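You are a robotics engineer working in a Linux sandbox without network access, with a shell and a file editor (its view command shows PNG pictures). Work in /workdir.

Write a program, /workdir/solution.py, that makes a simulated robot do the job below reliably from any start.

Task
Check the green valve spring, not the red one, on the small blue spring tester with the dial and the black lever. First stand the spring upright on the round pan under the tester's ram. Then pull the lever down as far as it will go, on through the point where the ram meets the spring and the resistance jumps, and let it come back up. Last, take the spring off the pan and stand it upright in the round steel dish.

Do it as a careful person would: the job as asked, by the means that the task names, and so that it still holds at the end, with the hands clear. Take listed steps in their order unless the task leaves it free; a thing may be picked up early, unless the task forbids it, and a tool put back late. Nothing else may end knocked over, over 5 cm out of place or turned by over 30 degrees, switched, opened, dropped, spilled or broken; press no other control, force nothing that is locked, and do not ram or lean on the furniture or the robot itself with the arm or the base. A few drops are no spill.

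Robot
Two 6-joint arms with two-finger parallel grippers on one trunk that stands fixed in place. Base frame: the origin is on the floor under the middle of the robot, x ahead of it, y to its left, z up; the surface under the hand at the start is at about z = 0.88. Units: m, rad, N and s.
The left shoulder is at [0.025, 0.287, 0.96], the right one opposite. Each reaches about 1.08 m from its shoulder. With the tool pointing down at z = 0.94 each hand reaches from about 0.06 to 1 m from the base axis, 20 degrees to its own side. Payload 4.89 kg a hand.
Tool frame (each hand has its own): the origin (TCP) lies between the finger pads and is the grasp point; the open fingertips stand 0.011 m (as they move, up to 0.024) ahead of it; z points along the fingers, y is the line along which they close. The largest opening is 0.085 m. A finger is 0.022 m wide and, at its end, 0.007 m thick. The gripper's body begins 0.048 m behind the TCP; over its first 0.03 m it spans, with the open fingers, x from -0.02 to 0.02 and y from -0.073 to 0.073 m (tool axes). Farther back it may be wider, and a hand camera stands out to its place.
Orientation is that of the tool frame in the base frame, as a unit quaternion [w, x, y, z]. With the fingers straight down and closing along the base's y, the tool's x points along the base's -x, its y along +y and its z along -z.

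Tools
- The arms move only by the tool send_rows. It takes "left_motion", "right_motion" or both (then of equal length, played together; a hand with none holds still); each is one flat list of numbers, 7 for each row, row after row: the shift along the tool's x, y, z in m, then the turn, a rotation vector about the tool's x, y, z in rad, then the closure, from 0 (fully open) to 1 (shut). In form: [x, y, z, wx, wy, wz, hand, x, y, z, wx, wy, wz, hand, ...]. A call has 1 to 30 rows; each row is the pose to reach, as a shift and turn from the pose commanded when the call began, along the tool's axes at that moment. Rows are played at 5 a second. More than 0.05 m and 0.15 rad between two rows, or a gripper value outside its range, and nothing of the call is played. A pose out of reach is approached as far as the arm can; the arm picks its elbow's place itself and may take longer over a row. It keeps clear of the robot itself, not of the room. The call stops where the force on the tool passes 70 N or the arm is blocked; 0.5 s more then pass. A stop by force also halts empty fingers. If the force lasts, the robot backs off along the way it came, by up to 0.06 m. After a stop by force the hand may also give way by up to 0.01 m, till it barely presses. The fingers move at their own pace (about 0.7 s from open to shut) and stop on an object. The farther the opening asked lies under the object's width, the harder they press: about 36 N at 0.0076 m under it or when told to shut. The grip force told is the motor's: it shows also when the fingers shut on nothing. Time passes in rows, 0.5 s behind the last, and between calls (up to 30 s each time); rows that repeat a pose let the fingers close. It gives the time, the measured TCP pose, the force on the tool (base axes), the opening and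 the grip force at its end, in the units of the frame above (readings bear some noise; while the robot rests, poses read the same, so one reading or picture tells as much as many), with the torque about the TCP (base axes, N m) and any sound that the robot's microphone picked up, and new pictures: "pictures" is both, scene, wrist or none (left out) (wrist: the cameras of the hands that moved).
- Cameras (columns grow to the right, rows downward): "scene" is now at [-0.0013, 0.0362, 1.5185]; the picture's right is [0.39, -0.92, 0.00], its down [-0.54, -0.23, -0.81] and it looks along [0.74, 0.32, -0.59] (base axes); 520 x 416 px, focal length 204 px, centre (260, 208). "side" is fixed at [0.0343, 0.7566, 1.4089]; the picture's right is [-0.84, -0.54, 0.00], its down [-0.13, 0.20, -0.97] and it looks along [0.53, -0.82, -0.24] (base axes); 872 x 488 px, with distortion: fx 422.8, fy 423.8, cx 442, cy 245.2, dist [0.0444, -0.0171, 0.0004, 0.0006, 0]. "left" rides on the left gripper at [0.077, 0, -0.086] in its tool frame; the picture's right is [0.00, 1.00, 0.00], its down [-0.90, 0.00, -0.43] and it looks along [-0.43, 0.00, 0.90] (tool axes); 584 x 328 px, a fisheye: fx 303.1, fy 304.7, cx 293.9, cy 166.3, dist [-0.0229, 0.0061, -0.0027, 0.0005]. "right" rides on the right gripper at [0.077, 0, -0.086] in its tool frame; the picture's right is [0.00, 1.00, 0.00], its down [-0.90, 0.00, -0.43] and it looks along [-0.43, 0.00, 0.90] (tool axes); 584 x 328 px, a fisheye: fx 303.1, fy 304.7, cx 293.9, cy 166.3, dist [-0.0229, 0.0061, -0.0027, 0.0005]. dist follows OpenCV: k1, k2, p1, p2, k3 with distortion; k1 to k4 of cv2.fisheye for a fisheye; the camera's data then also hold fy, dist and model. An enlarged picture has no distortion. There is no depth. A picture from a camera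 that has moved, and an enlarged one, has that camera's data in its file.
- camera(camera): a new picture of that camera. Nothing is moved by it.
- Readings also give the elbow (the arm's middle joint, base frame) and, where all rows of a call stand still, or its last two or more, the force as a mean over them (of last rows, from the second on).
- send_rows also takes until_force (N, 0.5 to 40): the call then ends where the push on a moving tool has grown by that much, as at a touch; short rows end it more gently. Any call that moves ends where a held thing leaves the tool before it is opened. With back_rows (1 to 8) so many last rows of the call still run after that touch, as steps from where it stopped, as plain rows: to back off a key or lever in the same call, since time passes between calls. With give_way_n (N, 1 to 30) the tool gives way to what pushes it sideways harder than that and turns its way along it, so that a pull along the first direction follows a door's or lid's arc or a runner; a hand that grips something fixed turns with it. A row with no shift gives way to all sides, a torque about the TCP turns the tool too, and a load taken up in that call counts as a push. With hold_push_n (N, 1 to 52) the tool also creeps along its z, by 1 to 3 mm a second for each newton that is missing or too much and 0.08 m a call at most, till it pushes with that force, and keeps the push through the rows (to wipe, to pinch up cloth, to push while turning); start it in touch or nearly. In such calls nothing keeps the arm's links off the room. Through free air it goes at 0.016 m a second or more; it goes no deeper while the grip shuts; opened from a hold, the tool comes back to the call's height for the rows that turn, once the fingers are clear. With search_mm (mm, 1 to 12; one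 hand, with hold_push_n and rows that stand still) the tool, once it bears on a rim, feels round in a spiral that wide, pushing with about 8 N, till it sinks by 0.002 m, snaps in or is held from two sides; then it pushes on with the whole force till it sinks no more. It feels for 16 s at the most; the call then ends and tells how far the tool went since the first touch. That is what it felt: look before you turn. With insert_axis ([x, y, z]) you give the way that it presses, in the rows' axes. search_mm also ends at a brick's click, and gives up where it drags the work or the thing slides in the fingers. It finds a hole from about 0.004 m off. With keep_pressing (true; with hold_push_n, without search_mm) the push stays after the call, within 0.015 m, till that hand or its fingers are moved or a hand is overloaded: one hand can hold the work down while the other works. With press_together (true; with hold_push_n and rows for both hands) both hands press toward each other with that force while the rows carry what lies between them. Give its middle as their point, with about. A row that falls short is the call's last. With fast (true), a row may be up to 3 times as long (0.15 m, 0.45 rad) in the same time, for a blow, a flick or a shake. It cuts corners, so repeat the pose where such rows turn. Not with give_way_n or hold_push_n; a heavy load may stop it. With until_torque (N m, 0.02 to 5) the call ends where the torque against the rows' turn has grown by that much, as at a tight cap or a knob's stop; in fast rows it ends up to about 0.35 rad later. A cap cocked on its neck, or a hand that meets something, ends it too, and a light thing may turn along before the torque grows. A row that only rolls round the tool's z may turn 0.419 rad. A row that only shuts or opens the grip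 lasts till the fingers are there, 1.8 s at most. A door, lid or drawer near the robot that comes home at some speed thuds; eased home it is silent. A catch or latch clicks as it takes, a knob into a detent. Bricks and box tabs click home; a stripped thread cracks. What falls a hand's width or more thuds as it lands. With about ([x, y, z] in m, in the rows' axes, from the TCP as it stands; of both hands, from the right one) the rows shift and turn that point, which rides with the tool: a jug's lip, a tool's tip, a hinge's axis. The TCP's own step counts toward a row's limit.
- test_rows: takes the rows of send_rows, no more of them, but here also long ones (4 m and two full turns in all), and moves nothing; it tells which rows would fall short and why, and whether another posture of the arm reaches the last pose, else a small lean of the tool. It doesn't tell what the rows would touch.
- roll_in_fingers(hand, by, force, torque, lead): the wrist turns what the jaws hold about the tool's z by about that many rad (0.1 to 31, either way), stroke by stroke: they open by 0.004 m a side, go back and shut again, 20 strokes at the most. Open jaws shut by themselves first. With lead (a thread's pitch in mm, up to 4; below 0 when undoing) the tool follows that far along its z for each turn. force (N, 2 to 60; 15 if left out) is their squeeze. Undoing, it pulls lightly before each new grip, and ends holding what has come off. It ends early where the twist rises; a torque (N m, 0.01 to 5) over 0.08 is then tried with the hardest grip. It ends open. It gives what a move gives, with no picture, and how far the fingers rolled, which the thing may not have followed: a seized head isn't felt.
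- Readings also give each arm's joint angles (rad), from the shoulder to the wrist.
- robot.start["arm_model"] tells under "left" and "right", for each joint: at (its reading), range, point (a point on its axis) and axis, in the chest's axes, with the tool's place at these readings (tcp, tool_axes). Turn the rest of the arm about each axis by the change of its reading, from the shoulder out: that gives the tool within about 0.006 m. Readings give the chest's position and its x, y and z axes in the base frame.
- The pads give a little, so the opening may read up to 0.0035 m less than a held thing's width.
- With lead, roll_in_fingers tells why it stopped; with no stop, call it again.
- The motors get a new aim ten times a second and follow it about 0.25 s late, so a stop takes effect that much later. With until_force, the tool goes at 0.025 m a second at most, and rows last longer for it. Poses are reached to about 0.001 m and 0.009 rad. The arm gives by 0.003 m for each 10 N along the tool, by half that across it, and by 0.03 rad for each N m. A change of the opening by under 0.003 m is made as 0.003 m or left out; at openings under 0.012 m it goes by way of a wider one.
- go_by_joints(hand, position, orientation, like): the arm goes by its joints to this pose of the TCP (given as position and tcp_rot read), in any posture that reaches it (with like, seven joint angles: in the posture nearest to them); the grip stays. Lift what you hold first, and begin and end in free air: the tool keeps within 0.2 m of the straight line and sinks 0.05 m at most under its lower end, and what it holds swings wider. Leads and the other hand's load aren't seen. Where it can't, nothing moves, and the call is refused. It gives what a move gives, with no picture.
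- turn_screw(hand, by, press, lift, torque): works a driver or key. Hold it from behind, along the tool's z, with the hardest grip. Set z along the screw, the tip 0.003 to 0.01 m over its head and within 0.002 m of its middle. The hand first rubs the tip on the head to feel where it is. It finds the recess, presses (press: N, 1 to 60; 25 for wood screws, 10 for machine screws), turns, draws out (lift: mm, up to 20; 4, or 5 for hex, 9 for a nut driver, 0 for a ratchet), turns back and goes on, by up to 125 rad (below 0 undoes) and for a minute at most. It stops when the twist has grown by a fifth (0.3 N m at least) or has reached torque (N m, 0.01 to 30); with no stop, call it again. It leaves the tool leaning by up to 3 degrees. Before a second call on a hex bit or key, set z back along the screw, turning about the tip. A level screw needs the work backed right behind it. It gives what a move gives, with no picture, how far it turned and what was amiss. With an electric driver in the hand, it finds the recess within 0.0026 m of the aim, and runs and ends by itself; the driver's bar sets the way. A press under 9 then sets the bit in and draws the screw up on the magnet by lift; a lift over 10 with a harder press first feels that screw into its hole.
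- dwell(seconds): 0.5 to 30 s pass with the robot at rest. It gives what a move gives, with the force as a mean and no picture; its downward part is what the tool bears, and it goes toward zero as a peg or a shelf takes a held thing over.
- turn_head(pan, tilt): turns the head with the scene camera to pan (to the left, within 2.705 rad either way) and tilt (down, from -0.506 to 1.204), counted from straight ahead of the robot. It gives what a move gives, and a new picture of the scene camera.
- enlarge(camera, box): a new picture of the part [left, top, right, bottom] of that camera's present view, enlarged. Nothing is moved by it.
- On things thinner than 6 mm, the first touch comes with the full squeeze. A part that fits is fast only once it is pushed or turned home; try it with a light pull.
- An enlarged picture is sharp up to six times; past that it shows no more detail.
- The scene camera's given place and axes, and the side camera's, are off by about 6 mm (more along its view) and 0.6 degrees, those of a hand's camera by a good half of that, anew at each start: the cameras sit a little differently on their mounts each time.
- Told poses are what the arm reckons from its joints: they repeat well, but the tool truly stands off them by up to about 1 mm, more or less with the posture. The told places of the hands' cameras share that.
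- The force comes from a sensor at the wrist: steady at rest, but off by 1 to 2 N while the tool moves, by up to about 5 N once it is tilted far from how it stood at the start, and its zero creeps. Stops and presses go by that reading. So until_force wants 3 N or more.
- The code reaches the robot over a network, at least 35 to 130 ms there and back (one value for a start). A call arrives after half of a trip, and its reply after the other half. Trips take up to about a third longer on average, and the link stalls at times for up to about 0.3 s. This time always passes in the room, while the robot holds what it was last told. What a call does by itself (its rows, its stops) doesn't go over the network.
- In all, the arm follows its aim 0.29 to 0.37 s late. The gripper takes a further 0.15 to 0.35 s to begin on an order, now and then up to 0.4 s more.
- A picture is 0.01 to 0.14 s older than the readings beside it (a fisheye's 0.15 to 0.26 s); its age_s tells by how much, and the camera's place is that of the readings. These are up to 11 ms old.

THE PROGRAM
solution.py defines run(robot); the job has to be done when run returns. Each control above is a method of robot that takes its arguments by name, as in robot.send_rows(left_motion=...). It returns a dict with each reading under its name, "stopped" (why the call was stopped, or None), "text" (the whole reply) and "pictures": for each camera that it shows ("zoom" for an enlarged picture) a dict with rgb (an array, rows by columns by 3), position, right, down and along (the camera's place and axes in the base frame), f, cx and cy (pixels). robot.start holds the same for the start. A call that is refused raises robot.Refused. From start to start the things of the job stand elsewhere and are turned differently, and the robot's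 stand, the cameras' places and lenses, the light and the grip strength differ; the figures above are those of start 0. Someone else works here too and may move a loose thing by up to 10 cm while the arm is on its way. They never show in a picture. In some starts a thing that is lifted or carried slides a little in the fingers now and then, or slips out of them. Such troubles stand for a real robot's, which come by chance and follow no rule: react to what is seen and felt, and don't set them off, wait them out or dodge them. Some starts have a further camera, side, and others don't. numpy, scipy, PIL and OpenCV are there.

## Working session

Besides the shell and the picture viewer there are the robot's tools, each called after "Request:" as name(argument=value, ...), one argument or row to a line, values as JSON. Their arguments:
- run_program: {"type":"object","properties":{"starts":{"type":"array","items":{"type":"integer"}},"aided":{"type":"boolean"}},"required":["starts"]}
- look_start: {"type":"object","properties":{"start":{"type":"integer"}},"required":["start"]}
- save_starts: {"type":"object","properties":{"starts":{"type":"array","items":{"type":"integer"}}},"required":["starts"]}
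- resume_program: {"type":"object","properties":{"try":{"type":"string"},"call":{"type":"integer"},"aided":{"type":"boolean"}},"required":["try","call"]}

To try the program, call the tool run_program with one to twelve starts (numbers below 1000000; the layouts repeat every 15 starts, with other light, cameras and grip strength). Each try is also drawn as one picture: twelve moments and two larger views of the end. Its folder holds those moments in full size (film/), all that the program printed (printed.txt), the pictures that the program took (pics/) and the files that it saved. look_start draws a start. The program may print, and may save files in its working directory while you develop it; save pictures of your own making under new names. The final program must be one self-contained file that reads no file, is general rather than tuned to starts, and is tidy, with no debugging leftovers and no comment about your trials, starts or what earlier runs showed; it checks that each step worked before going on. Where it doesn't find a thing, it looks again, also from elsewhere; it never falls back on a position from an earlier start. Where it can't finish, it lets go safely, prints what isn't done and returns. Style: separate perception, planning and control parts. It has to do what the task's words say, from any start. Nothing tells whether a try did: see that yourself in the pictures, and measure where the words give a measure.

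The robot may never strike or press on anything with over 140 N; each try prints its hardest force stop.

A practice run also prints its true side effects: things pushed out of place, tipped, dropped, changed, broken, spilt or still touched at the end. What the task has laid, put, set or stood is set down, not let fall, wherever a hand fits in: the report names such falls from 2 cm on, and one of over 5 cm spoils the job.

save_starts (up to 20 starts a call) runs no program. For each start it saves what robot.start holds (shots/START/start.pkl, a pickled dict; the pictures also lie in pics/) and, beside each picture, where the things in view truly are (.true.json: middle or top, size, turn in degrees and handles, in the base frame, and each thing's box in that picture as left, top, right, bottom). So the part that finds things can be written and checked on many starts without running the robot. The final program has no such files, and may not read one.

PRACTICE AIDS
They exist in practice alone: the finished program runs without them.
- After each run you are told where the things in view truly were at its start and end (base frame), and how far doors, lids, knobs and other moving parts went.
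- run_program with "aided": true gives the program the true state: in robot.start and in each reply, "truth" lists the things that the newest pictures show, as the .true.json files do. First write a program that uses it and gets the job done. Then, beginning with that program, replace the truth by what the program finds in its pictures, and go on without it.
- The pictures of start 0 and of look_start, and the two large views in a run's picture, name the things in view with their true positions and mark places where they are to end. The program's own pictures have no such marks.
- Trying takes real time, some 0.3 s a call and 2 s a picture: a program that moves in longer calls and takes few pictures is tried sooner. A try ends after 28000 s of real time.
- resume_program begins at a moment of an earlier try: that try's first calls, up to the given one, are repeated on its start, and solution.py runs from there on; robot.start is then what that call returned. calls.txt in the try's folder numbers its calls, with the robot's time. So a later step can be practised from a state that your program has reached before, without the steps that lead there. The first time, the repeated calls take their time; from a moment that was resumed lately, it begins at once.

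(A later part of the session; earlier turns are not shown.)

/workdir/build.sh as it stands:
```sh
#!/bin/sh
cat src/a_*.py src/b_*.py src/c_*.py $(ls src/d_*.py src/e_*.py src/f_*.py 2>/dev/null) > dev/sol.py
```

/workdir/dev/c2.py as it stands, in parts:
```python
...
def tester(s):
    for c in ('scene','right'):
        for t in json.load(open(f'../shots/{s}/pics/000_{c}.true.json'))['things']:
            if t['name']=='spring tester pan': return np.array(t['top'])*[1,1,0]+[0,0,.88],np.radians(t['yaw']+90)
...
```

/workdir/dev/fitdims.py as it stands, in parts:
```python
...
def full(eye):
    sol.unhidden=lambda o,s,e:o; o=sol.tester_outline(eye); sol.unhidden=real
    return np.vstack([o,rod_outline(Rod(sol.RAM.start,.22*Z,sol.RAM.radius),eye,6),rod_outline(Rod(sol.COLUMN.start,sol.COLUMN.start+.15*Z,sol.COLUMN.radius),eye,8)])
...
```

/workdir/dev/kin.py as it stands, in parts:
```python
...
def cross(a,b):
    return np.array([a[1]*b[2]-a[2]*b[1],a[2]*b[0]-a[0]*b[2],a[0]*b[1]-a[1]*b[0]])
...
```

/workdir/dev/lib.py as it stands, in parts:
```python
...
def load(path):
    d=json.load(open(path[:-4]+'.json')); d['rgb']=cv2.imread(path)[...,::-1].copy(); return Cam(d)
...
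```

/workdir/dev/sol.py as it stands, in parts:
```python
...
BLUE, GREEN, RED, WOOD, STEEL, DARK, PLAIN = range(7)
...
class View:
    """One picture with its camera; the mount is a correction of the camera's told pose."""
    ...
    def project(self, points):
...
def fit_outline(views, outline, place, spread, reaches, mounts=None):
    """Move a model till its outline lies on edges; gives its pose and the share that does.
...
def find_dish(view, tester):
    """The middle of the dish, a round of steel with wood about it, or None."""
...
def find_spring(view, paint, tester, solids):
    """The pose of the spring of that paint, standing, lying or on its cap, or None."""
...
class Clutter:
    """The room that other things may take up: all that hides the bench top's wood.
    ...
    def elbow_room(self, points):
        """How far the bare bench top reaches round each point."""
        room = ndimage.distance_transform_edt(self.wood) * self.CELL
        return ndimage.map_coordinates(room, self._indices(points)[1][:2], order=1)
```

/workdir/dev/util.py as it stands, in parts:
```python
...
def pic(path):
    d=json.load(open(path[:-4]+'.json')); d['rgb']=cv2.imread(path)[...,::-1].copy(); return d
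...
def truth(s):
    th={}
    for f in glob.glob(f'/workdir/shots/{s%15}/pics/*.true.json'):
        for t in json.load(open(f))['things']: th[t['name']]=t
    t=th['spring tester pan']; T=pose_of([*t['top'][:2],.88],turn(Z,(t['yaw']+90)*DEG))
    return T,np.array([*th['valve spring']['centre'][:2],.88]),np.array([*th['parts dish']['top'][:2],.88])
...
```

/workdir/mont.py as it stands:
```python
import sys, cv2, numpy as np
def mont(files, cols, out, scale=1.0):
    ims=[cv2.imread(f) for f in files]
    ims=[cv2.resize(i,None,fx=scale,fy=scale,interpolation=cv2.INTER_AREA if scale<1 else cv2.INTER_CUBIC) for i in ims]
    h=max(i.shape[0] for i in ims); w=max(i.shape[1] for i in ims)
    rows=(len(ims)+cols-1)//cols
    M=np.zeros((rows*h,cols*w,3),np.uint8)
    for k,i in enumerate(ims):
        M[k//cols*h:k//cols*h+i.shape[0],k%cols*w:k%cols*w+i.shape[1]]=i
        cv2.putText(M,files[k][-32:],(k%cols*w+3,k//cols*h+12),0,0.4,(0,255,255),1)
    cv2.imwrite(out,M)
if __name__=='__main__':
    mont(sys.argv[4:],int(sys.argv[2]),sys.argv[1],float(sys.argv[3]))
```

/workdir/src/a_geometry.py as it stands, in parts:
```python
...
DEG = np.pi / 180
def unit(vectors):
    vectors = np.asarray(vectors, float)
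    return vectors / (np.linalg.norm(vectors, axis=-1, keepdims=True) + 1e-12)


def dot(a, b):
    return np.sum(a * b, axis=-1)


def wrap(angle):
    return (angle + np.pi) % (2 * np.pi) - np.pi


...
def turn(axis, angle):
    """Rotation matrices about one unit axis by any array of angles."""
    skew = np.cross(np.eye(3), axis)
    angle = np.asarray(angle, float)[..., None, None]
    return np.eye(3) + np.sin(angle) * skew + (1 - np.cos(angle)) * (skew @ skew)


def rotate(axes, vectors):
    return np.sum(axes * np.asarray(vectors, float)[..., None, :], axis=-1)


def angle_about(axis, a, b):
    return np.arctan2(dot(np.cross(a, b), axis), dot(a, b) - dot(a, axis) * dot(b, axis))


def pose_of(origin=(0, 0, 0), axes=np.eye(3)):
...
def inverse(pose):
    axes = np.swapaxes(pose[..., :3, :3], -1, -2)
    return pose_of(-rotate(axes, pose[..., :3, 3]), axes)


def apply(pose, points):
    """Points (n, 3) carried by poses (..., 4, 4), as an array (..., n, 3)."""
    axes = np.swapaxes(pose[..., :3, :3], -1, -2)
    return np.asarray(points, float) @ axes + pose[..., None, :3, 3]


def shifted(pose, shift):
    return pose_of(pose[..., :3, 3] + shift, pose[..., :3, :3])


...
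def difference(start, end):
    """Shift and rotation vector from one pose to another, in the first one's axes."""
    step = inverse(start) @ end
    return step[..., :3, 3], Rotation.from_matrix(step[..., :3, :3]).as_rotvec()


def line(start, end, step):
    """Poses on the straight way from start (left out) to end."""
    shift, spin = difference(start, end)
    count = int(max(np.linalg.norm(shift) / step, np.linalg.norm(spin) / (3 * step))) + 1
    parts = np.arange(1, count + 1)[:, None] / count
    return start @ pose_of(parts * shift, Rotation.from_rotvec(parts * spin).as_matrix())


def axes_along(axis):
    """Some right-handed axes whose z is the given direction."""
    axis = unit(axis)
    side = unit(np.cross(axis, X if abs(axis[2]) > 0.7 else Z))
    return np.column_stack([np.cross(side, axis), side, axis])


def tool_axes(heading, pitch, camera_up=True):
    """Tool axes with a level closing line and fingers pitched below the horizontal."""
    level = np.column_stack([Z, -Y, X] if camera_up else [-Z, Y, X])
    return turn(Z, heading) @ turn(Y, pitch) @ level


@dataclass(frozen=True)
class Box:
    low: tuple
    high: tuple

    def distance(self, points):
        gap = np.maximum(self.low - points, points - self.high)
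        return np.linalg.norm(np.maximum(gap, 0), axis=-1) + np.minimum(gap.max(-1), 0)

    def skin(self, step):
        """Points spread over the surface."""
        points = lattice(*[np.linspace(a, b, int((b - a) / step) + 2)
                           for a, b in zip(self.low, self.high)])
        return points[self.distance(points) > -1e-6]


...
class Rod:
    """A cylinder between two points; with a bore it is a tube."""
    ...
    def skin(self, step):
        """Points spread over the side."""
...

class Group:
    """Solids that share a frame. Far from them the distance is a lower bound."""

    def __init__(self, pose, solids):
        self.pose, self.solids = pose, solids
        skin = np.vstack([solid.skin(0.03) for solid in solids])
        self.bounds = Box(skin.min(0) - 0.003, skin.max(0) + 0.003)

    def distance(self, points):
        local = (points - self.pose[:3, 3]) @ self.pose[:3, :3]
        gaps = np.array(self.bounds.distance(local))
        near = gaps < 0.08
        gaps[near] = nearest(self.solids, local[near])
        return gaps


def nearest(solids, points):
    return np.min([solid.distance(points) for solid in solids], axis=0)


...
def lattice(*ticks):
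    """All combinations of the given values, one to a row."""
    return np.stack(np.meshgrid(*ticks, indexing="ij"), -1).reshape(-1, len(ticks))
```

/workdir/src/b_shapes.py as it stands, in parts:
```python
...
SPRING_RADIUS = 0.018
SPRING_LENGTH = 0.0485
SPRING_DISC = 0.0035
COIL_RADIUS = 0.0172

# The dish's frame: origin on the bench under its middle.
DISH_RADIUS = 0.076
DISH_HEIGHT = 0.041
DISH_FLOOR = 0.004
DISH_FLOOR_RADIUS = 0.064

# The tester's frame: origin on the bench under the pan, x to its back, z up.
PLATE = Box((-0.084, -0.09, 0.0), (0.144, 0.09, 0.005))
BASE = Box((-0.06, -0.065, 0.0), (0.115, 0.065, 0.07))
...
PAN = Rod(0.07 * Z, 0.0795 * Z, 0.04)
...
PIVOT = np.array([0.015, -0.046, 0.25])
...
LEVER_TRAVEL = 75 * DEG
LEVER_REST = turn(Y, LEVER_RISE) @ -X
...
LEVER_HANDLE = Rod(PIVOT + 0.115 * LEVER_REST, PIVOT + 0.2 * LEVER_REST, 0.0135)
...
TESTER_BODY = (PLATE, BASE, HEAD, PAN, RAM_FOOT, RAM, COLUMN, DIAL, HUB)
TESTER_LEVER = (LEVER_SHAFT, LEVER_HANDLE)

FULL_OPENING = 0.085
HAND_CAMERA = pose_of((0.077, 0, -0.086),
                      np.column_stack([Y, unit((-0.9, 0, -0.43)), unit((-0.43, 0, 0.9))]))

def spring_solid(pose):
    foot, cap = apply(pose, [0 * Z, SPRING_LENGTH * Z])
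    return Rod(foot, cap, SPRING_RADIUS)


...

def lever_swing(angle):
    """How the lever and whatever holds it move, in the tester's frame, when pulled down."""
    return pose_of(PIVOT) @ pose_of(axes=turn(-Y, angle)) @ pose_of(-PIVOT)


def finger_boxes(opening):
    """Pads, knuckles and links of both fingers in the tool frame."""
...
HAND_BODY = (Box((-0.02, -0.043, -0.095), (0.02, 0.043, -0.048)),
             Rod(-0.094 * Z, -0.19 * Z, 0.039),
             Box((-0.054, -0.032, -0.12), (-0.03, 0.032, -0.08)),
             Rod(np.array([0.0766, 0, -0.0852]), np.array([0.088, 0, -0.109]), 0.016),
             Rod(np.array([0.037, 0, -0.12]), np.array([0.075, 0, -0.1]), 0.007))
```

View /workdir/v/a.png

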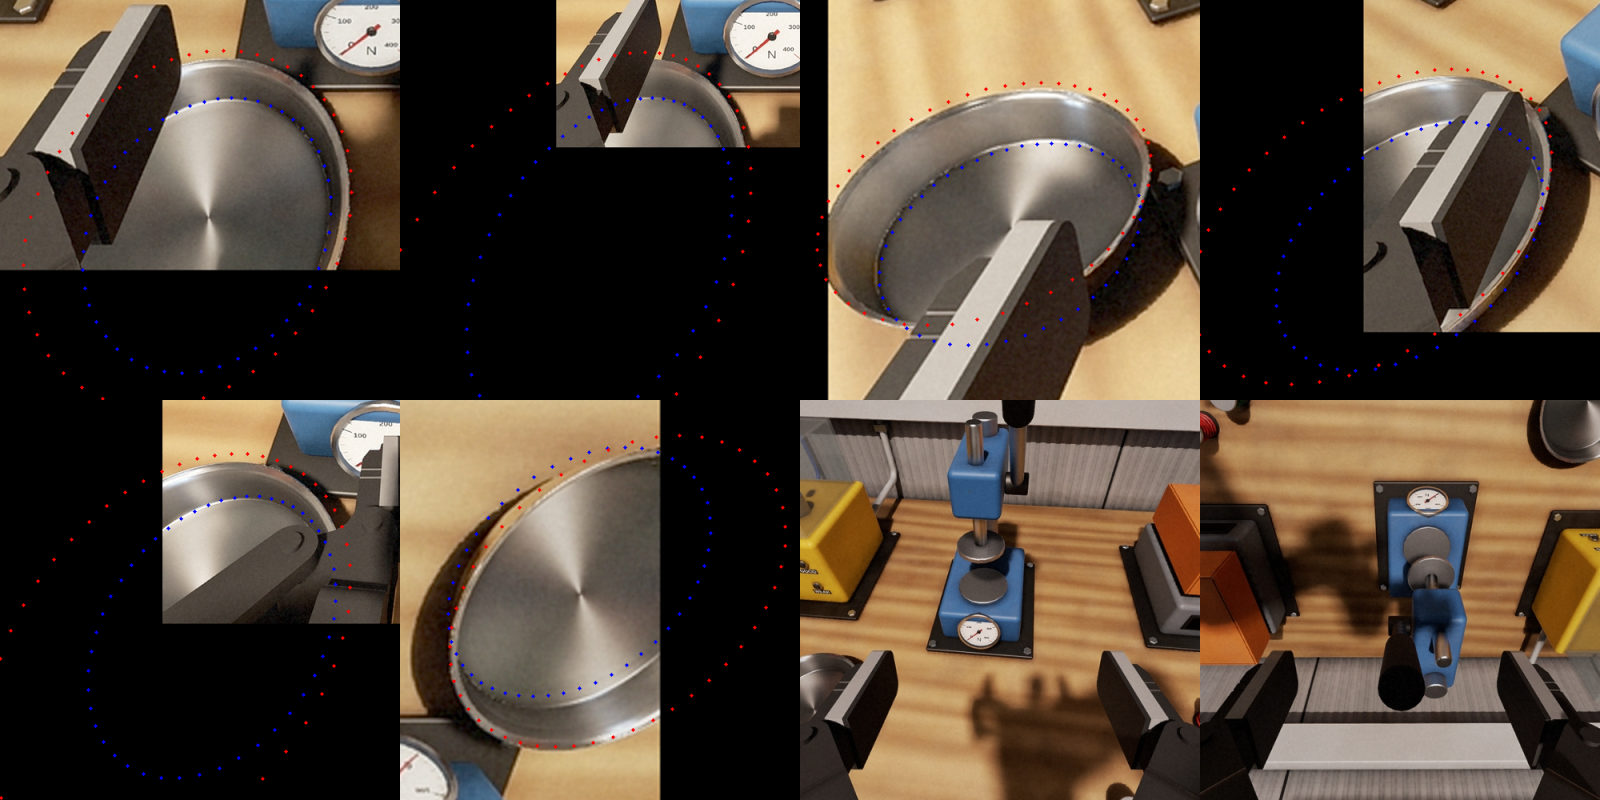

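```bash
cd /workdir && sed -i 's/DISH_RADIUS = 0.076/DISH_RADIUS = 0.075/; s/DISH_HEIGHT = 0.041/DISH_HEIGHT = 0.037/' src/b_shapes.py && ls runs/008_start13 runs/008_start13/film | tr '\n' ' ' && python3 mont.py v/a.png 3 0.6 $(ls runs/008_start13/film/*.png | sed -n '1p;3p;9p') shots/6/pics/000_side.png shots/4/pics/000_side.png shots/0/pics/000_side.png 2>&1 | tail -1; python3 - <<'EOF'
import pickle,numpy as np
for s in (0,3,6,9):
    d=pickle.load(open(f'/workdir/shots/{s}/start.pkl','rb')); print(s,d['left_position'],d['right_position'],d['left_joint angles'],d['right_joint angles'],d['head pan, tilt'],list(d['pictures']))
print(d['arm_model']['left'])
EOF
```

```text
runs/008_start13: calls.txt film film.png log.pkl pics printed.txt solution.py  runs/008_start13/film: 00_0s.png 01_8s.png 02_20s.png 03_32s.png 04_46s.png 05_52s.png 06_62s.png 07_68s.png 08_79s.png 09_85s.png 10_96s.png 11_98s.png 0 [0.3255, 0.2108, 1.4409] [0.3762, -0.0956, 1.4406] [0.258, -0.098, 0.0, 0.796, 0.696, 1.567, 0.262] [0.499, 0.211, 0.0, 0.459, 0.67, 1.571, 0.499] [0.403, 0.632] ['scene', 'right', 'left', 'side']
3 [0.3742, 0.1036, 1.4406] [0.3078, -0.2361, 1.4407] [0.483, 0.188, 0.0, 0.49, 0.677, 1.571, 0.483] [0.188, -0.166, 0.0, 0.852, 0.686, 1.571, 0.188] [0.155, 0.504] ['scene', 'right', 'left', 'side']
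6 [0.5128, 0.2821, 1.2306] [0.3122, -0.3567, 1.4408] [0.009, -0.066, 0.0, 1.41, 1.346, 1.571, 0.009] [-0.297, -0.269, 0.0, 0.915, 0.646, 1.571, -0.297] [-0.515, 0.492] ['scene', 'right', 'left', 'side']
9 [0.376, 0.0959, 1.4408] [0.3267, -0.2093, 1.4403] [0.497, 0.211, 0.0, 0.459, 0.67, 1.571, 0.497] [0.262, -0.096, 0.0, 0.798, 0.702, 1.569, 0.264] [-0.007, 0.66] ['scene', 'right', 'left', 'side']
{'at': [0.49724, 0.21049, 0.0, 0.45885, 0.66968, 1.5708, 0.4969], 'range': [[-2.96706, 2.96706], [-1.65806, 1.95477], [0.0, 0.0], [0.03491, 2.86234], [-1.15192, 4.76475], [-2.96706, 2.96706], [-3.05433, 3.05433]], 'point': [[0.06, 0.42, 0.0], [-0.0058, 0.2987, 0.0], [-0.0058, 0.2987, 0.0], [0.1347, 0.3715, 0.4156], [0.3485, 0.2555, 0.723], [0.288, 0.1438, 0.723], [0.3759, 0.0961, 0.623]], 'axis': [[0.0, 0.0, -1.0], [0.4769, 0.8789, 0.0], [0.0, 0.0, 0.0], [0.4769, 0.8789, 0.0], [-0.4769, -0.8789, 0.0], [0.8789, -0.4769, 0.0003], [-0.0003, 0.0001, 1.0]], 'slides': [False, False, False, False, False, False, False], 'tcp': [0.3759, 0.0961, 0.481], 'tool_axes': [[-1.0, 0.0003, -0.0003], [0.0003, 1.0, -0.0001], [0.0003, -0.0001, -1.0]]}
```

View /workdir/v/a.png

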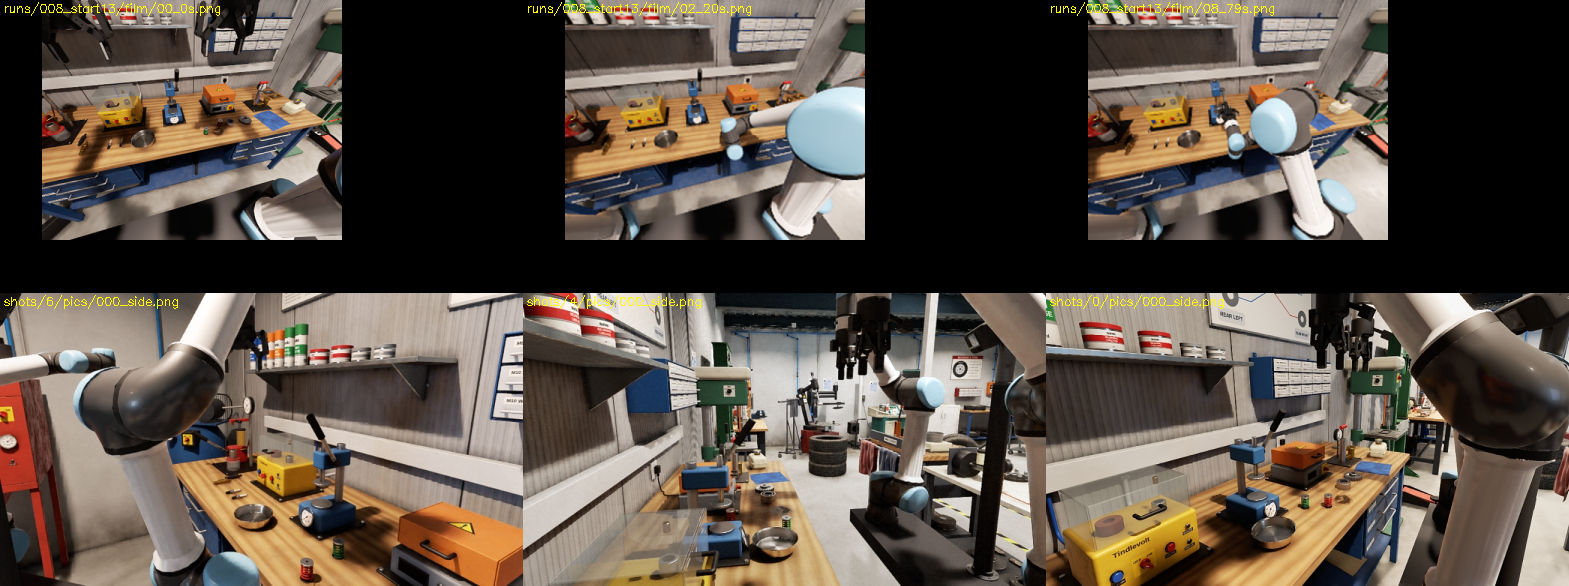

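```bash
cd /workdir && python3 - <<'EOF'
p='src/a_geometry.py'; s=open(p).read()
s=s.replace('''class Group:''','''@dataclass(frozen=True)
class Balls:
    centres: np.ndarray
    radii: np.ndarray

    def distance(self, points):
        squares = (dot(points, points)[..., None] - 2 * points @ self.centres.T
                   + dot(self.centres, self.centres))
        return np.min(np.sqrt(np.abs(squares)) - self.radii, axis=-1)


class Group:''')
s=s.replace('''def axes_along(''','''def is_near(pose, other, distance, angle):
    shift, spin = difference(pose, other)
    return np.linalg.norm(shift) < distance and np.linalg.norm(spin) < angle


def axes_along(''')
old=s[s.index("def tool_axes("):s.index("@dataclass(frozen=True)\nclass Box")]
s=s.replace(old,'''def tool_axes(heading, pitch):
    """Tool axes with a level closing line, the camera on top and the fingers pitched down."""
    return turn(Z, heading) @ turn(Y, pitch) @ np.column_stack([Z, -Y, X])


''')
open(p,'w').write(s)
p='src/b_shapes.py'; s=open(p).read()
old=s[s.index("def spring_solid("):s.index("def lever_swing(")]
s=s.replace(old,'')
s=s.replace('''COIL_RADIUS = 0.0172
''','''COIL_RADIUS = 0.0172
SPRING = Rod(0 * Z, SPRING_LENGTH * Z, SPRING_RADIUS)
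''')
s=s.replace('''DISH_FLOOR_RADIUS = 0.064
''','''DISH_FLOOR_RADIUS = 0.064
DISH = (Rod(0 * Z, DISH_FLOOR * Z, DISH_FLOOR_RADIUS),
        Rod(0 * Z, DISH_HEIGHT * Z, DISH_RADIUS, DISH_FLOOR_RADIUS + 0.002))
''')
s=s.replace('''FULL_OPENING = 0.085''','''# The robot's beam and camera mast in the base frame, and its hand in the tool frame.
TRUNK = (Box((-0.2, -0.58, 0.0), (0.2, 0.58, 0.82)), Rod(0.8 * Z, 1.65 * Z, 0.09))
FULL_OPENING = 0.085''')
s=s.rstrip()+'''
HAND_BALLS = Balls(np.array([[0, 0, -0.15], [-0.01, 0, -0.1], [0.082, 0, -0.097], [0, 0, -0.005],
                             [0, 0.04, -0.055], [0, -0.04, -0.055]]),
                   np.array([0.045, 0.052, 0.024, 0.05, 0.038, 0.038]))


@lru_cache
def hand_points(opening):
    """Points spread over the outside of the hand."""
    fingers = finger_boxes(opening)
    points = np.vstack([box.skin(0.013) for box in fingers] + [part.skin(0.018) for part in HAND_BODY])
    return points[nearest(fingers + list(HAND_BODY), points) > -0.001]


def spring_middle(pose):
    return apply(pose, [SPRING_LENGTH / 2 * Z])[..., 0, :]


def is_upright(pose):
    return pose[2, 2] > 0.9


'''
open(p,'w').write(s)
EOF
cat > src/c_world.py <<'EOF'

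@dataclass
class World:
    """What is known of the bench. A thing that has not been found is None."""
    tester: np.ndarray
    clutter: Clutter = None
    dish: np.ndarray = None
    green: np.ndarray = None
    red: np.ndarray = None
    lever: float = 0.0

    def supports(self):
        """The things that a spring can stand on or be hidden by."""
        dish = [] if self.dish is None else [Group(pose_of(self.dish), DISH)]
        return [Group(self.tester, TESTER_BODY)] + dish

    def obstacles(self):
        """All but the lever and the green spring, which the hand has to close in on."""
        bench = Box((-2, -2, 0), (2, 2, self.tester[2, 3]))
        red = [] if self.red is None else [Group(self.red, [SPRING])]
        return self.supports() + red + [bench, self.clutter]

    def clouds(self):
        """Convex clouds of points that cover the known things."""
        placed = [(self.tester, TESTER_BODY), (self.tester @ lever_swing(self.lever), TESTER_LEVER),
                  (self.green, [SPRING]), (self.red, [SPRING]),
                  (None if self.dish is None else pose_of(self.dish), DISH)]
        return [apply(pose, solid.skin(0.02))
                for pose, solids in placed if pose is not None for solid in solids]

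    def update(self, view):
        """Take in what a view shows of the loose things; tells whether the green one shows."""
        dish = find_dish(view, self.tester)
        self.dish = self.dish if dish is None else dish
        red = find_spring(view, RED, self.tester, self.supports())
        self.red = self.red if red is None else red
        green = find_spring(view, GREEN, self.tester, self.supports())
        self.green = self.green if green is None else green
        return green is not None


EOF
cat > src/d_planning.py <<'EOF'
# ======================================================================================
# Planning
# ======================================================================================

JOINTS = [0, 1, 3, 4, 5, 6]  # of the seven readings, the six that move
WRIST_SINGULAR = 0.3
NEAR_OPENING = 0.056
SPRING_WIDTH = 2 * COIL_RADIUS
HANDLE_WIDTH = 2 * LEVER_HANDLE.radius
LEAST_GAP = 0.0035
TRAVEL_GAP = 0.022
LIFT = 0.006


def swing(axis, a, b, value, sign):
    """An angle about the axis that turns a till its product with b has the given value."""
    fixed = dot(axis, a) * dot(axis, b)
    cosine, sine = dot(a, b) - fixed, dot(np.cross(a, b), axis)
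    with np.errstate(invalid="ignore"):
        return np.arctan2(sine, cosine) + sign * np.arccos((value - fixed) / np.hypot(cosine, sine))


class Arm:
    """Kinematics of an arm with three parallel middle joints, and balls along its links."""

    def __init__(self, model, chest):
        self.zero = np.array(model["at"])[JOINTS]
        self.limits = np.array(model["range"])[JOINTS].T
        self.points = apply(chest, np.array(model["point"])[JOINTS])
        self.axes = unit(np.array(model["axis"])[JOINTS] @ chest[:3, :3].T)
        tool_turn = Rotation.from_matrix(np.array(model["tool_axes"]).T).as_matrix()
        self.tool_zero = chest @ pose_of(model["tcp"], tool_turn)
        base, shoulder, elbow, first, second, flange = self.points
        self.wrist = second + self.axes[4] * ((flange - second) @ self.axes[4])
        self.branch = min(product((1, -1), repeat=2), key=lambda branch: min(
            np.nan_to_num(np.abs(self._solve(self.tool_zero, flip, branch) - self.zero).sum(), nan=99)
            for flip in (1, -1)))
        inward = self.axes[1] * ((shoulder - elbow) @ self.axes[1])
        rods = [(0, base, base - 0.1 * Z, 0.075), (1, shoulder, elbow + inward, 0.062),
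                (2, elbow + inward, elbow, 0.062), (2, elbow, first, 0.05),
                (3, first - 0.03 * unit(second - first), second, 0.048),
                (4, second - 0.03 * unit(self.wrist - second), self.wrist, 0.048),
                (4, self.wrist - 0.03 * unit(flange - self.wrist), (self.wrist + flange) / 2, 0.046)]
        balls = [(link, centre, radius) for link, start, end, radius in rods for centre
                 in np.linspace(start, end, int(np.linalg.norm(end - start) / 0.04) + 2)]
        balls += [(5, centre, radius) for centre, radius
                  in zip(apply(self.tool_zero, HAND_BALLS.centres), HAND_BALLS.radii)]
        self.ball_links, self.ball_centres, self.ball_radii = map(np.array, zip(*balls))

    def _links(self, angles):
        links = [np.eye(4)]
        for point, axis, angle in zip(self.points, self.axes, np.moveaxis(angles - self.zero, -1, 0)):
            axes = turn(axis, angle)
            links.append(links[-1] @ pose_of(point - axes @ point, axes))
        return np.stack(links[1:], -3)

    def tool(self, angles):
        return self._links(angles)[..., 5, :, :] @ self.tool_zero

    def balls(self, angles):
        links = self._links(angles)[..., self.ball_links, :, :]
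        return rotate(links[..., :3, :3], self.ball_centres) + links[..., :3, 3]

    def _solve(self, poses, flip, branch):
        p, w = self.points, self.axes
        moved = poses @ inverse(self.tool_zero)
        wrist = apply(moved, [self.wrist])[..., 0, :] - p[0]
        first = swing(w[0], w[1], wrist, w[1] @ (self.wrist - p[0]), branch[0])
        rest = turn(w[0], -first) @ moved[..., :3, :3]
        fifth = swing(w[4], w[5], w[1], (rest @ w[5]) @ w[1], flip)
        middle = angle_about(w[1], turn(w[4], fifth) @ w[5], rest @ w[5])
        sixth = angle_about(w[5], w[4], turn(w[4], -fifth) @ turn(w[1], -middle) @ rest @ w[4])
        reach = (p[0] - p[1] + rotate(turn(w[0], -first), wrist)
                 - turn(w[1], middle) @ (self.wrist - p[3]))
        upper, lower = p[2] - p[1], p[3] - p[2]
        third = swing(w[2], lower, upper, (dot(reach, reach) - upper @ upper - lower @ lower) / 2,
                      branch[1])
        second = angle_about(w[1], upper + turn(w[2], third) @ lower, reach)
        fourth = (middle - second - third * (w[1] @ w[2])) * (w[1] @ w[3])
        angles = self.zero + np.stack([first, second, third, fourth, fifth, sixth], -1)
        return self.limits.mean(0) + wrap(angles - self.limits.mean(0))

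    def solve(self, poses, flip):
        """Joint angles for tool poses, with the wrist flipped either way; NaN out of reach."""
        return self._solve(poses, flip, self.branch)

    def slack(self, angles):
        """How far (rad) the arm is from a joint's stop, a straight elbow or a straight wrist."""
        room = np.minimum(angles - self.limits[0], self.limits[1] - angles).min(-1) - 0.1
        room = np.minimum(room, np.minimum(angles[..., 2], np.abs(angles[..., 4])) - WRIST_SINGULAR)
        return np.nan_to_num(room, nan=-1)

    def follows(self, angles):
        """The least slack along paths of joint angles; below zero where a path jumps."""
        smooth = np.abs(np.diff(angles, axis=-2)).max((-1, -2)) < 0.6
        return np.where(smooth, self.slack(angles).min(-1), -1)


def joint_line(start, end):
    return np.linspace(start, end, int(np.abs(end - start).max() / 0.035) + 2)[1:]


def effort(start, end):
    return np.abs(end - start) @ [1, 1, 1, 0.5, 0.5, 0.3]


def grip_on_spring(pitch, height, setback):
    """The tool's pose in the spring's frame."""
    axes = tool_axes(0, pitch * DEG)
    return pose_of(height * Z - setback * axes[:, 2], axes)


SIDE_GRIPS = [grip_on_spring(pitch, height, setback)
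              for pitch, height, setback in ((20, 0.03, 0.005), (24, 0.03, 0.008), (20, 0.035, 0.008),
                                             (28, 0.028, 0.011), (16, 0.032, 0.008))]
STEEP_GRIPS = [grip_on_spring(pitch, 0.028, 0.006) for pitch in (35, 50, 65, 90)]
LYING_GRIPS = [grip_on_spring(pitch, 0.026, 0.012) for pitch in (15, 22, 30, 45)]
ROUND_ABOUT = pose_of(axes=turn(Z, np.arange(36) * 10 * DEG))


@dataclass
class Way:
    """Straight legs from a hover pose in free air, by a corner, to a pose at work."""
    poses: np.ndarray
    angles: np.ndarray  # at the hover pose
    gap: float
    worth: float


@dataclass
class Transfer:
    """How to take the spring with a grip, and the spring poses that it then goes to."""
    grip: np.ndarray
    pick: Way
    goals: np.ndarray
    worth: float


class Planner:
    """Finds poses and paths for one arm that keep clear of the world and of the robot."""

    def __init__(self, world, arm, angles, other_arm, held=None):
        self.world, self.arm, self.angles, self.held = world, arm, angles, held
        self.fixed = world.obstacles()
        self.robot = [other_arm, *TRUNK]
        self.lever = [Group(world.tester @ lever_swing(world.lever), TESTER_LEVER)]
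        self.spring = [] if world.green is None else [Group(world.green, [SPRING])]

    # ---- Gaps -------------------------------------------------------------------------

    def hand_gap(self, poses, opening, solids):
        return nearest(solids, apply(poses, hand_points(round(opening, 3)))).min(-1)

    def load_gap(self, poses, held):
        points = apply(poses @ held, SPRING.skin(0.012))
        return nearest(self.fixed + self.lever, points).min(-1)

    def arm_gap(self, angles):
        arm, links = self.arm, self.arm.ball_links
        centres, radii = arm.balls(angles), arm.ball_radii
        beyond_elbow = (links >= 2) & (links < 5)
        room = nearest(self.fixed + self.lever + self.spring, centres[..., beyond_elbow, :])
        gaps = [room - radii[beyond_elbow],
                nearest(self.robot, centres[..., links >= 2, :]) - radii[links >= 2] - 0.01]
        for inner, outer in ((links <= 2, links == 5), (links <= 1, links >= 3)):
            spans = np.linalg.norm(centres[..., inner, None, :] - centres[..., None, outer, :], axis=-1)
            gaps.append((spans - radii[inner, None] - radii[outer]).min(-1) + 0.005)
        return np.concatenate(gaps, -1).min(-1)

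    def travel_gap(self, angles, opening):
        poses = self.arm.tool(angles)
        gap = np.minimum(self.arm_gap(angles),
                         self.hand_gap(poses, opening, self.fixed + self.lever + self.spring))
        return gap if self.held is None else np.minimum(gap, self.load_gap(poses, self.held) + 0.005)

    # ---- Travel through free air ------------------------------------------------------

    def _leave(self, angles, offset):
        """Joint angles along a straight shift of the tool, or None."""
        start = self.arm.tool(angles)
        flip = min((1, -1), key=lambda flip: np.nan_to_num(
            effort(angles, self.arm.solve(start, flip)), nan=99))
        path = np.vstack([angles, self.arm.solve(line(start, shifted(start, offset), 0.02), flip)])
        return path if self.arm.follows(path) > -0.08 else None

    def _detours(self, goal):
        back = -self.world.tester[:3, 0]
        offsets = [rise * Z + retreat * back for rise, retreat in
                   ((0, 0), (0.04, 0), (0, 0.06), (0.08, 0.04), (0.15, 0), (0.15, 0.1), (0.25, 0.1))]
        outs = [self._leave(self.angles, offset) for offset in offsets]
        ins = [self._leave(goal, offset) for offset in offsets]
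        pairs = sorted(product(range(len(offsets)), repeat=2), key=sum)
        pairs = [(outs[i], ins[j][::-1]) for i, j in pairs if outs[i] is not None and ins[j] is not None]
        yield joint_line(self.angles, goal)
        for out, back_in in pairs:
            yield np.vstack([out, joint_line(out[-1], back_in[0]), back_in])
        chance = np.random.default_rng(0)
        for _ in range(150 if pairs else 0):
            out, back_in = pairs[chance.integers(len(pairs))]
            via = (out[-1] + back_in[0]) / 2 + chance.normal(0, [0.3, 0.3, 0.4, 0.8, 0.8, 0.8])
            via = np.clip(via, self.arm.limits[0] + 0.3, self.arm.limits[1] - 0.3)
            yield np.vstack([out, joint_line(out[-1], via), joint_line(via, back_in[0]), back_in])

    def travel(self, goal, opening):
        """A path of joint angles to the goal and the gap at each of its steps, or None."""
        ends = np.array([self.angles, goal])
        end_gaps, end_places = self.travel_gap(ends, opening), self.arm.tool(ends)[:, :3, 3]
        for path in self._detours(goal):
            spans = np.linalg.norm(self.arm.tool(path)[:, None, :3, 3] - end_places, axis=-1)
            needed = np.minimum((end_gaps - 0.002 + 0.05 * spans).min(1), TRAVEL_GAP)
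            needed[np.abs(path[:, 4]) < WRIST_SINGULAR] = 0.03
            if np.all(self.travel_gap(path[::5], opening) > needed[::5]):
                gaps = self.travel_gap(path, opening)
                if np.all(gaps > needed):
                    return path, gaps
        return None

    def viewpoints(self, target, heading, pitch, distance):
        """Joint angles from which the hand's camera sees a target, nearest to the wish first."""
        changes = lattice(np.arange(-60, 61, 12), [-12, 0, 12, 24], [-0.06, 0, 0.06])
        wishes = changes + [heading, pitch, distance]
        axes = self.world.tester[:3, :3] @ tool_axes(wishes[:, 0] * DEG, (wishes[:, 1] - 22) * DEG)
        eyes = target - wishes[:, 2:] * rotate(axes, turn(Y, -22 * DEG) @ Z)
        poses = pose_of(eyes - axes @ HAND_CAMERA[:3, 3], axes)
        found = []
        for flip in (1, -1):
            angles = self.arm.solve(poses, flip)
            usable = self.arm.slack(angles) > 0.05
            angles, miss = angles[usable], np.abs(changes[usable]) @ [1 / 12, 1 / 8, 10]
            clear = self.travel_gap(angles, FULL_OPENING) > 0.04 if usable.any() else usable[:0]
            costs = miss + 0.3 * effort(self.angles, angles) + 3 * (angles[:, 4] > 0)
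            found += zip(costs[clear], angles[clear])
        return [angles for _, angles in sorted(found, key=lambda pair: pair[0])[:4]]

    # ---- Taking and setting down the spring -------------------------------------------

    def way_to(self, finals, flip, start, held=None):
        """The best way to any of the tool poses, to take the spring or to set it down."""
        solids = self.fixed + self.lever
        angles = self.arm.solve(finals, flip)
        finals = finals[self.arm.slack(angles) > 0]
        gaps = np.full(len(finals), np.inf)
        for opening in (NEAR_OPENING, SPRING_WIDTH):
            if len(finals):
                gaps = np.minimum(gaps, self.hand_gap(finals, opening, solids))
                finals, gaps = finals[gaps > LEAST_GAP], gaps[gaps > LEAST_GAP]
        if not len(finals):
            return None
        promise = np.minimum(gaps, 0.012) - 0.001 * effort(start, self.arm.solve(finals, flip))
        finals, gaps = (values[np.argsort(-promise)[:14]] for values in (finals, gaps))
        back = -finals[:, None, :3, 2]
        lifts = np.array([LIFT, LIFT, 0.055])[:, None] * Z
        hovers = lifts + np.concatenate([0.08 * back + 0.03 * Z, 0.12 * back * [1, 1, 0],
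                                         0.06 * back], 1)
        corners = np.stack(np.broadcast_arrays(hovers, lifts, 0 * Z), 2)
        between = np.concatenate([np.linspace(hovers, corners[:, :, 1], 8, axis=2),
                                  corners[:, :, 1:2] * [[0.7], [0.4]]], 2)
        poses = shifted(finals[:, None, None], between)
        angles = self.arm.solve(poses, flip)
        slack = self.arm.follows(angles)
        angles = np.nan_to_num(angles)
        gaps = np.minimum(gaps[:, None], self.hand_gap(poses, NEAR_OPENING, solids).min(-1))
        gaps = np.minimum(gaps, self.arm_gap(angles[:, :, ::3]).min(-1) - 0.008)
        if held is not None:
            gaps = np.minimum(gaps, self.load_gap(poses[:, :, :8], held).min(-1) * 2)
        roomy = (self.hand_gap(poses[:, :, 0], NEAR_OPENING, solids) > 0.015) & (
            np.linalg.norm(hovers, axis=-1) > 0.08)
        worth = (np.minimum(gaps, 0.012) + 0.1 * np.minimum(gaps, 0.03) + 0.01 * np.minimum(slack, 0.3)
                 - 0.001 * effort(start, angles[:, :, 0]))
        worth[~roomy | (slack < 0) | (gaps < LEAST_GAP)] = -np.inf
        best = np.unravel_index(worth.argmax(), worth.shape)
        if worth[best] == -np.inf:
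            return None
        return Way(shifted(finals[best[0]], corners[best]), angles[best][0], gaps[best], worth[best])

    def way_to_set_down(self, goals, grip, flip, start):
        finals = (goals[:, None] @ ROUND_ABOUT @ grip).reshape(-1, 4, 4)
        return self.way_to(finals[np.abs(finals[:, 2, 1]) < 0.1], flip, start, inverse(grip))

    def transfer(self, spring, goals, grips):
        """The best way to take the spring that also lets it be set down at a goal, or None."""
        options = []
        for grip, flip in product(grips, (1, -1)):
            finals = spring @ ROUND_ABOUT @ grip
            pick = self.way_to(finals[np.abs(finals[:, 2, 1]) < 0.1], flip, self.angles)
            put = pick and self.way_to_set_down(goals, grip, flip, pick.angles)
            if put:
                options.append(Transfer(grip, pick, goals, pick.worth + put.worth))
        return max(options, key=lambda option: option.worth, default=None)

    def free_spots(self, near):
        """Places on the bench with room all round, best first."""
        spots = apply(self.world.tester, lattice(np.arange(-0.3, -0.1, 0.02),
                                                 np.arange(-0.3, 0.3, 0.02), [0]))
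        others = [solid for solid in self.fixed if not isinstance(solid, Box)]
        room = np.minimum(nearest(others, spots + 0.02 * Z), 0.11)
        worth = (room + np.minimum(self.world.clutter.elbow_room(spots), 0.08)
                 - 0.1 * np.linalg.norm(spots - near, axis=1))
        worth[(room < 0.045) | (self.world.clutter.elbow_room(spots) < 0.04)] = -np.inf
        chosen = []
        while worth.max() > -np.inf and len(chosen) < 4:
            chosen.append(spots[worth.argmax()])
            worth[np.linalg.norm(spots - chosen[-1], axis=1) < 0.06] = -np.inf
        return chosen

    def next_transfer(self, goals):
        """The move that brings the spring to a goal, or else nearer to it by way of the bench."""
        spring = self.world.green
        standing, lying = is_upright(spring), abs(spring[2, 2]) < 0.5
        grips = SIDE_GRIPS + STEEP_GRIPS if standing else LYING_GRIPS
        if standing or lying:
            direct = self.transfer(spring, goals, grips)
            if direct:
                return direct
        for spot in self.free_spots(spring[:3, 3]):
            stand = pose_of(spot)
            if not (standing or lying):
                axes = turn(Z, np.arange(12) * 30 * DEG) @ turn(Y, np.pi / 2)
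                lie = pose_of(spot + SPRING_RADIUS * Z - axes[:, :, 2] * SPRING_LENGTH / 2, axes)
                step = self.transfer(spring @ UPSIDE_DOWN, lie, LYING_GRIPS)
                if step:
                    return replace(step, grip=UPSIDE_DOWN @ step.grip, goals=lie @ UPSIDE_DOWN)
            elif self.transfer(stand, goals, SIDE_GRIPS[:2] + STEEP_GRIPS[1:2]):
                step = self.transfer(spring, stand[None], grips)
                if step:
                    return step
        return None

    # ---- The lever --------------------------------------------------------------------

    def way_to_lever(self):
        """A grip on the handle that the arm can keep all through the lever's travel, or None."""
        handle = pose_of(PIVOT + 0.172 * LEVER_REST,
                         np.column_stack([np.cross(np.cross(-Y, LEVER_REST), -LEVER_REST),
                                          np.cross(-Y, LEVER_REST), -LEVER_REST]))
        sweep = self.world.tester @ lever_swing(np.linspace(0, LEVER_TRAVEL + 4 * DEG, 12))
        options = []
        for roll, lean, side, flip in product(np.arange(-90, 91, 30), (-65, -50, -35, -20, 20, 35, 50, 65),
                                              (0, np.pi), (1, -1)):
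            grip = handle @ pose_of(axes=turn(Z, roll * DEG) @ turn(Y, lean * DEG) @ turn(Z, side))
            grip = grip @ pose_of(-0.002 * Z)
            final = self.world.tester @ lever_swing(self.world.lever) @ grip
            approach = final @ pose_of(np.linspace(-0.08, 0, 5)[:, None] * Z)
            angles = [self.arm.solve(poses, flip) for poses in (approach, sweep @ grip)]
            slack = min(self.arm.follows(path) for path in angles)
            if slack < 0 or self.hand_gap(approach, NEAR_OPENING, self.lever).min() < LEAST_GAP:
                continue
            gap = min(self.hand_gap(np.vstack([approach, sweep @ grip]), NEAR_OPENING,
                                    self.fixed + self.spring).min(),
                      self.arm_gap(np.vstack(angles)).min())
            if gap > 0.01:
                worth = (min(gap, 0.03) + 0.05 * min(slack, 0.3) - 0.00015 * abs(roll)
                         - 0.0001 * abs(abs(lean) - 50) - 0.001 * effort(self.angles, angles[0][0]))
                options.append(Way(approach[::2], angles[0][0], gap, worth))
        return max(options, key=lambda way: way.worth, default=None)


def pan_goals(world):
    return (world.tester @ pose_of(PAN.end))[None]


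def dish_goals(world):
    offsets = np.vstack([0 * X, 0.012 * turn(Z, np.arange(6) * 60 * DEG)[:, :, 0]])
    return pose_of(world.dish + DISH_FLOOR * Z + offsets)


EOF
python3 - <<'EOF'
p='/workdir/src/b_shapes.py'; s=open(p).read()
s=s.replace('''SPRING = Rod(0 * Z, SPRING_LENGTH * Z, SPRING_RADIUS)
''','''SPRING = Rod(0 * Z, SPRING_LENGTH * Z, SPRING_RADIUS)
UPSIDE_DOWN = pose_of(SPRING_LENGTH * Z, turn(Y, np.pi))
''')
open(p,'w').write(s)
EOF
./build.sh; cd dev; cat >> util.py <<'EOF'
def start(s): return pickle.load(open(f'/workdir/shots/{s}/start.pkl','rb'))
def arms(d):
    chest=pose_of(d['chest position'],np.array(d['chest axes']).T); return {n:Arm(d['arm_model'][n],chest) for n in('left','right')}
def scene_world(s):
    d=start(s); T,g,di=truth(s); v=View(d['pictures']['scene'],'scene'); mounts={'scene':np.zeros(6)}
    fit_outline([v],tester_outline,lambda x:T,[1.],[.025,.015,.008,.005],mounts)
    w=World(T); w.update(v); w.dish=di; w.green=pose_of(g); w.clutter=Clutter(T,[(v,w.clouds())]); return d,w,v
EOF
cat > p1.py <<'EOF'
from util import *
print(len(hand_points(.056)))
park=np.array([-.15,-.15,.85,.7,1.571,-.15])
for s in map(int,sys.argv[1:]):
    d,w,v=scene_world(s); A=arms(d)
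    for n,o in (('left','right'),('right','left')):
        q=np.array(d[n+'_joint angles'])[JOINTS]; other=Balls(A[o].balls(park),A[o].ball_radii); t=time.time()
        P=Planner(w,A[n],q,other); vp=P.viewpoints(apply(w.tester,[[-.03,0,.27]])[0],0,22,.36)
        if not vp: print(s,n,'no viewpoint'); continue
        tr=P.travel(vp[0],.085); P=Planner(w,A[n],vp[0],other)
        def desc(x,g):
            if x is None: return 'None'
            f=x.pick.poses[-1]; return 'p%.0f h%.0f gap%.0f w%.0f %s'%(np.arcsin(-f[2,2])/DEG,np.arctan2(f[0,1],-f[1,1])/DEG,x.pick.gap*1e3,x.worth*1e3,'direct' if x.goals is g else 'VIA')
        g=pan_goals(w); a=P.next_transfer(g); t1=time.time()-t
        w2=replace(w,green=g[0]); P=Planner(w2,A[n],vp[0],other); lv=P.way_to_lever(); g2=dish_goals(w); b=P.next_transfer(g2)
        ld=lv and 'gap%.0f w%.0f z%s y%s q5 %.1f'%(lv.gap*1e3,lv.worth*1e3,lv.poses[-1][:3,2].round(1),lv.poses[-1][:3,1].round(1),lv.angles[4])
        print(s,n,'red' if w.red is not None else 'NORED',tr and len(tr[0]),'|',desc(a,g),'|',ld,'|',desc(b,g2),'%.0fs %.0fs'%(t1,time.time()-t),flush=True)
EOF
python3 p1.py 0 3 6
```

```text
585
0 left NORED 110 | p24 h-30 gap14 w26 direct | gap69 w35 z[-0.1 -0.8 -0.6] y[-0.7  0.5 -0.5] q5 0.7 | p24 h-10 gap7 w26 VIA 4s 15s
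0 right NORED 121 | p28 h-40 gap13 w20 direct | gap53 w35 z[-0.1  0.8 -0.6] y[0.7 0.5 0.5] q5 0.7 | p24 h20 gap7 w25 VIA 4s 14s
3 left NORED 120 | p28 h20 gap9 w16 direct | gap35 w32 z[-0.1 -0.8 -0.6] y[-0.7  0.5 -0.5] q5 0.7 | p24 h-20 gap7 w26 VIA 2s 9s
3 right NORED 110 | p20 h20 gap8 w23 direct | gap76 w32 z[-0.1  0.8 -0.6] y[0.7 0.5 0.5] q5 0.7 | p24 h0 gap7 w26 VIA 3s 12s
6 left red 97 | None | None | None 2s 4s
6 right red 108 | p28 h-100 gap13 w19 direct | gap19 w16 z[-0.4 -0.1 -0.9] y[ 0.3  0.9 -0.3] q5 1.9 | p28 h-65 gap7 w17 VIA 4s 15s
```

```bash
cd /workdir/dev && cat > p2.py <<'EOF'
from util import *
tester=[Group(np.eye(4),TESTER_BODY)]; dish=[Group(np.eye(4),DISH),Box((-2,-2,-1),(2,2,0))]
def gap(p,sol,op=(.056,.0344)): return min(nearest(sol,apply(p,hand_points(o))).min() for o in op)*1e3
for pitch in (16,20,24,28,32):
  for sb in (.005,.008,.012):
    o=[]
    for h in (.03,.034,.038):
        G=grip_on_spring(pitch,h,sb)
        o.append('pan %.1f/%.1f dish %s'%(gap(pose_of(PAN.end+.006*Z)@G,tester),gap(pose_of(PAN.end)@G,tester),np.round([gap(pose_of([x,0,DISH_FLOOR])@G,dish) for x in(-.012,0,.012)],1)))
    print(pitch,sb,' | '.join(o))
G=grip_on_spring(24,.034,.008); P=hand_points(.056); d=nearest(dish,apply(pose_of(DISH_FLOOR*Z)@G,P)); print(P[np.argsort(d)[:6]],np.sort(d)[:6])
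d=nearest(tester,apply(pose_of(PAN.end+.006*Z)@G,P)); print(P[np.argsort(d)[:6]],np.sort(d)[:6])
EOF
python3 p2.py
```

```text
16 0.005 pan 10.9/14.8 dish [-4.4 -4.1 -4. ] | pan 7.4/12.8 dish [-4.  -3.6 -0.3] | pan 4.6/9.1 dish [-2.6  0.4  2.5]
16 0.008 pan 11.5/15.6 dish [-3.8 -3.7 -2.8] | pan 8.0/13.1 dish [-3.  -2.   0.5] | pan 4.2/9.9 dish [-1.7 -0.3  2.4]
16 0.012 pan 11.5/16.7 dish [-4.5 -4.3 -2.4] | pan 7.5/13.5 dish [-4.5 -2.2 -0.9] | pan 3.5/9.5 dish [-2.4 -0.6  2.3]
20 0.005 pan 8.1/13.9 dish [-3.8 -3.8 -0.4] | pan 4.4/10.1 dish [-3.3  0.2  1.8] | pan 2.2/6.2 dish [0.7 1.1 4.6]
20 0.008 pan 8.3/13.6 dish [-3.3 -2.8  0.7] | pan 5.5/10.0 dish [-2.3 -0.5  1.4] | pan 2.1/6.7 dish [0.1 1.8 4.5]
20 0.012 pan 9.1/14.0 dish [-4.2 -2.3 -1. ] | pan 5.5/11.0 dish [-2.8 -0.9  2.6] | pan 1.6/7.3 dish [-0.8  3.1  4.3]
24 0.005 pan 5.7/10.2 dish [-3.7 -1.2  1.8] | pan 1.7/7.7 dish [-1.3  0.7  3.3] | pan 0.2/3.7 dish [1.9 2.8 5.6]
24 0.008 pan 5.2/10.8 dish [-2.8 -0.5  0.7] | pan 2.6/7.0 dish [-0.2 -0.1  4.1] | pan 0.4/3.6 dish [0.6 3.9 5.7]
24 0.012 pan 6.5/10.6 dish [-3.1 -2.3  1.6] | pan 3.0/7.6 dish [-1.8  1.5  3.3] | pan -0.1/4.9 dish [2.2 5.5 6.2]
28 0.005 pan 3.6/5.8 dish [-3.4  0.7  2.4] | pan -0.2/4.9 dish [0.6 0.9 4.9] | pan -2.0/1.8 dish [2.5 4.7 6.7]
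28 0.008 pan 2.4/7.9 dish [-1.9 -0.5  2.9] | pan 0.3/4.4 dish [-0.4  2.1  4.6] | pan -1.1/0.5 dish [3.3 6.1 7.3]
28 0.012 pan 3.4/7.3 dish [-2.8 -0.1  2.9] | pan 1.0/4.2 dish [1.2 3.9 4.9] | pan -1.8/3.0 dish [4.5 7.9 8.5]
32 0.005 pan -2.6/-2.6 dish [-1.4  0.7  4.5] | pan -2.6/-2.6 dish [1.6 2.7 5.5] | pan -2.6/-2.6 dish [4.7 6.6 8.2]
32 0.008 pan -0.1/-0.1 dish [-0.4  0.2  4.1] | pan -2.0/-0.1 dish [2.  4.2 5.9] | pan -2.5/-1.5 dish [6.  8.2 9.2]
32 0.012 pan 0.9/3.3 dish [0.2 2.3 3.8] | pan -0.6/0.9 dish [4.2 6.3 7. ] | pan -3.2/0.9 dish [ 4.8 10.2 10.8]
[[-0.0135 -0.059  -0.0196]
 [-0.0135  0.059  -0.0196]
 [-0.02   -0.042  -0.0373]
 [-0.02    0.042  -0.0373]
 [-0.0135  0.059  -0.0297]
 [-0.0135 -0.059  -0.0297]] [-0.0001 -0.0001  0.0016  0.0016  0.004   0.004 ]
[[ 0.02   -0.022  -0.026 ]
 [ 0.02    0.022  -0.026 ]
 [ 0.02    0.022  -0.0373]
 [ 0.02   -0.022  -0.0373]
 [ 0.02   -0.032  -0.026 ]
 [ 0.02    0.032  -0.026 ]] [0.0044 0.0044 0.0064 0.0064 0.0073 0.0073]
```

```bash
cd /workdir/dev && cat > v5.py <<'EOF'
from util import *
L8=pickle.load(open('../runs/008_start13/log.pkl','rb')); L7=pickle.load(open('../runs/007_start0/log.pkl','rb'))
ims=[]
for p,op,mt in ((L8[4][1],.0355,[0.0008,0.0029,0.0012,0.0023,0.0014,-0.0007]),(L7[4][1],0.,[-0.0002,0.0005,0.005,-0.0015,0.0025,0.0017]),(pic('../runs/004_start0/pics/015_right.png'),.085,[-0.0002,0.0005,0.005,-0.0015,0.0025,0.0017])):
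    v=View(p,'r',np.array(mt)); tool=v.told@inverse(HAND_CAMERA); k=1.5 if op<.08 else 2.6
    im=cv2.resize((255*(v.rgb[...,::-1]/255.)**.55).astype(np.uint8),None,fx=k,fy=k,interpolation=cv2.INTER_CUBIC)
    for b,col in zip(finger_boxes(op)[:4],((0,0,255),(0,255,0),(255,0,0),(0,255,255))):
        c=lattice(*zip(b.low,b.high))
        for i in range(8):
            for j in range(i):
                if np.sum(c[i]!=c[j])==1: cv2.polylines(im,[((v.project(apply(tool,np.linspace(c[i],c[j],8)))+.5)*k).astype(np.int32)],False,col,1,cv2.LINE_AA)
    ims.append(im[-430:])
im=np.zeros((860,1752,3),np.uint8); im[:430,:876]=ims[0]; im[:430,876:]=ims[1]; im[430:,:ims[2].shape[1]]=ims[2]; cv2.imwrite('../v/a.png',im)
EOF
python3 v5.py
```

```text
(no output)
```

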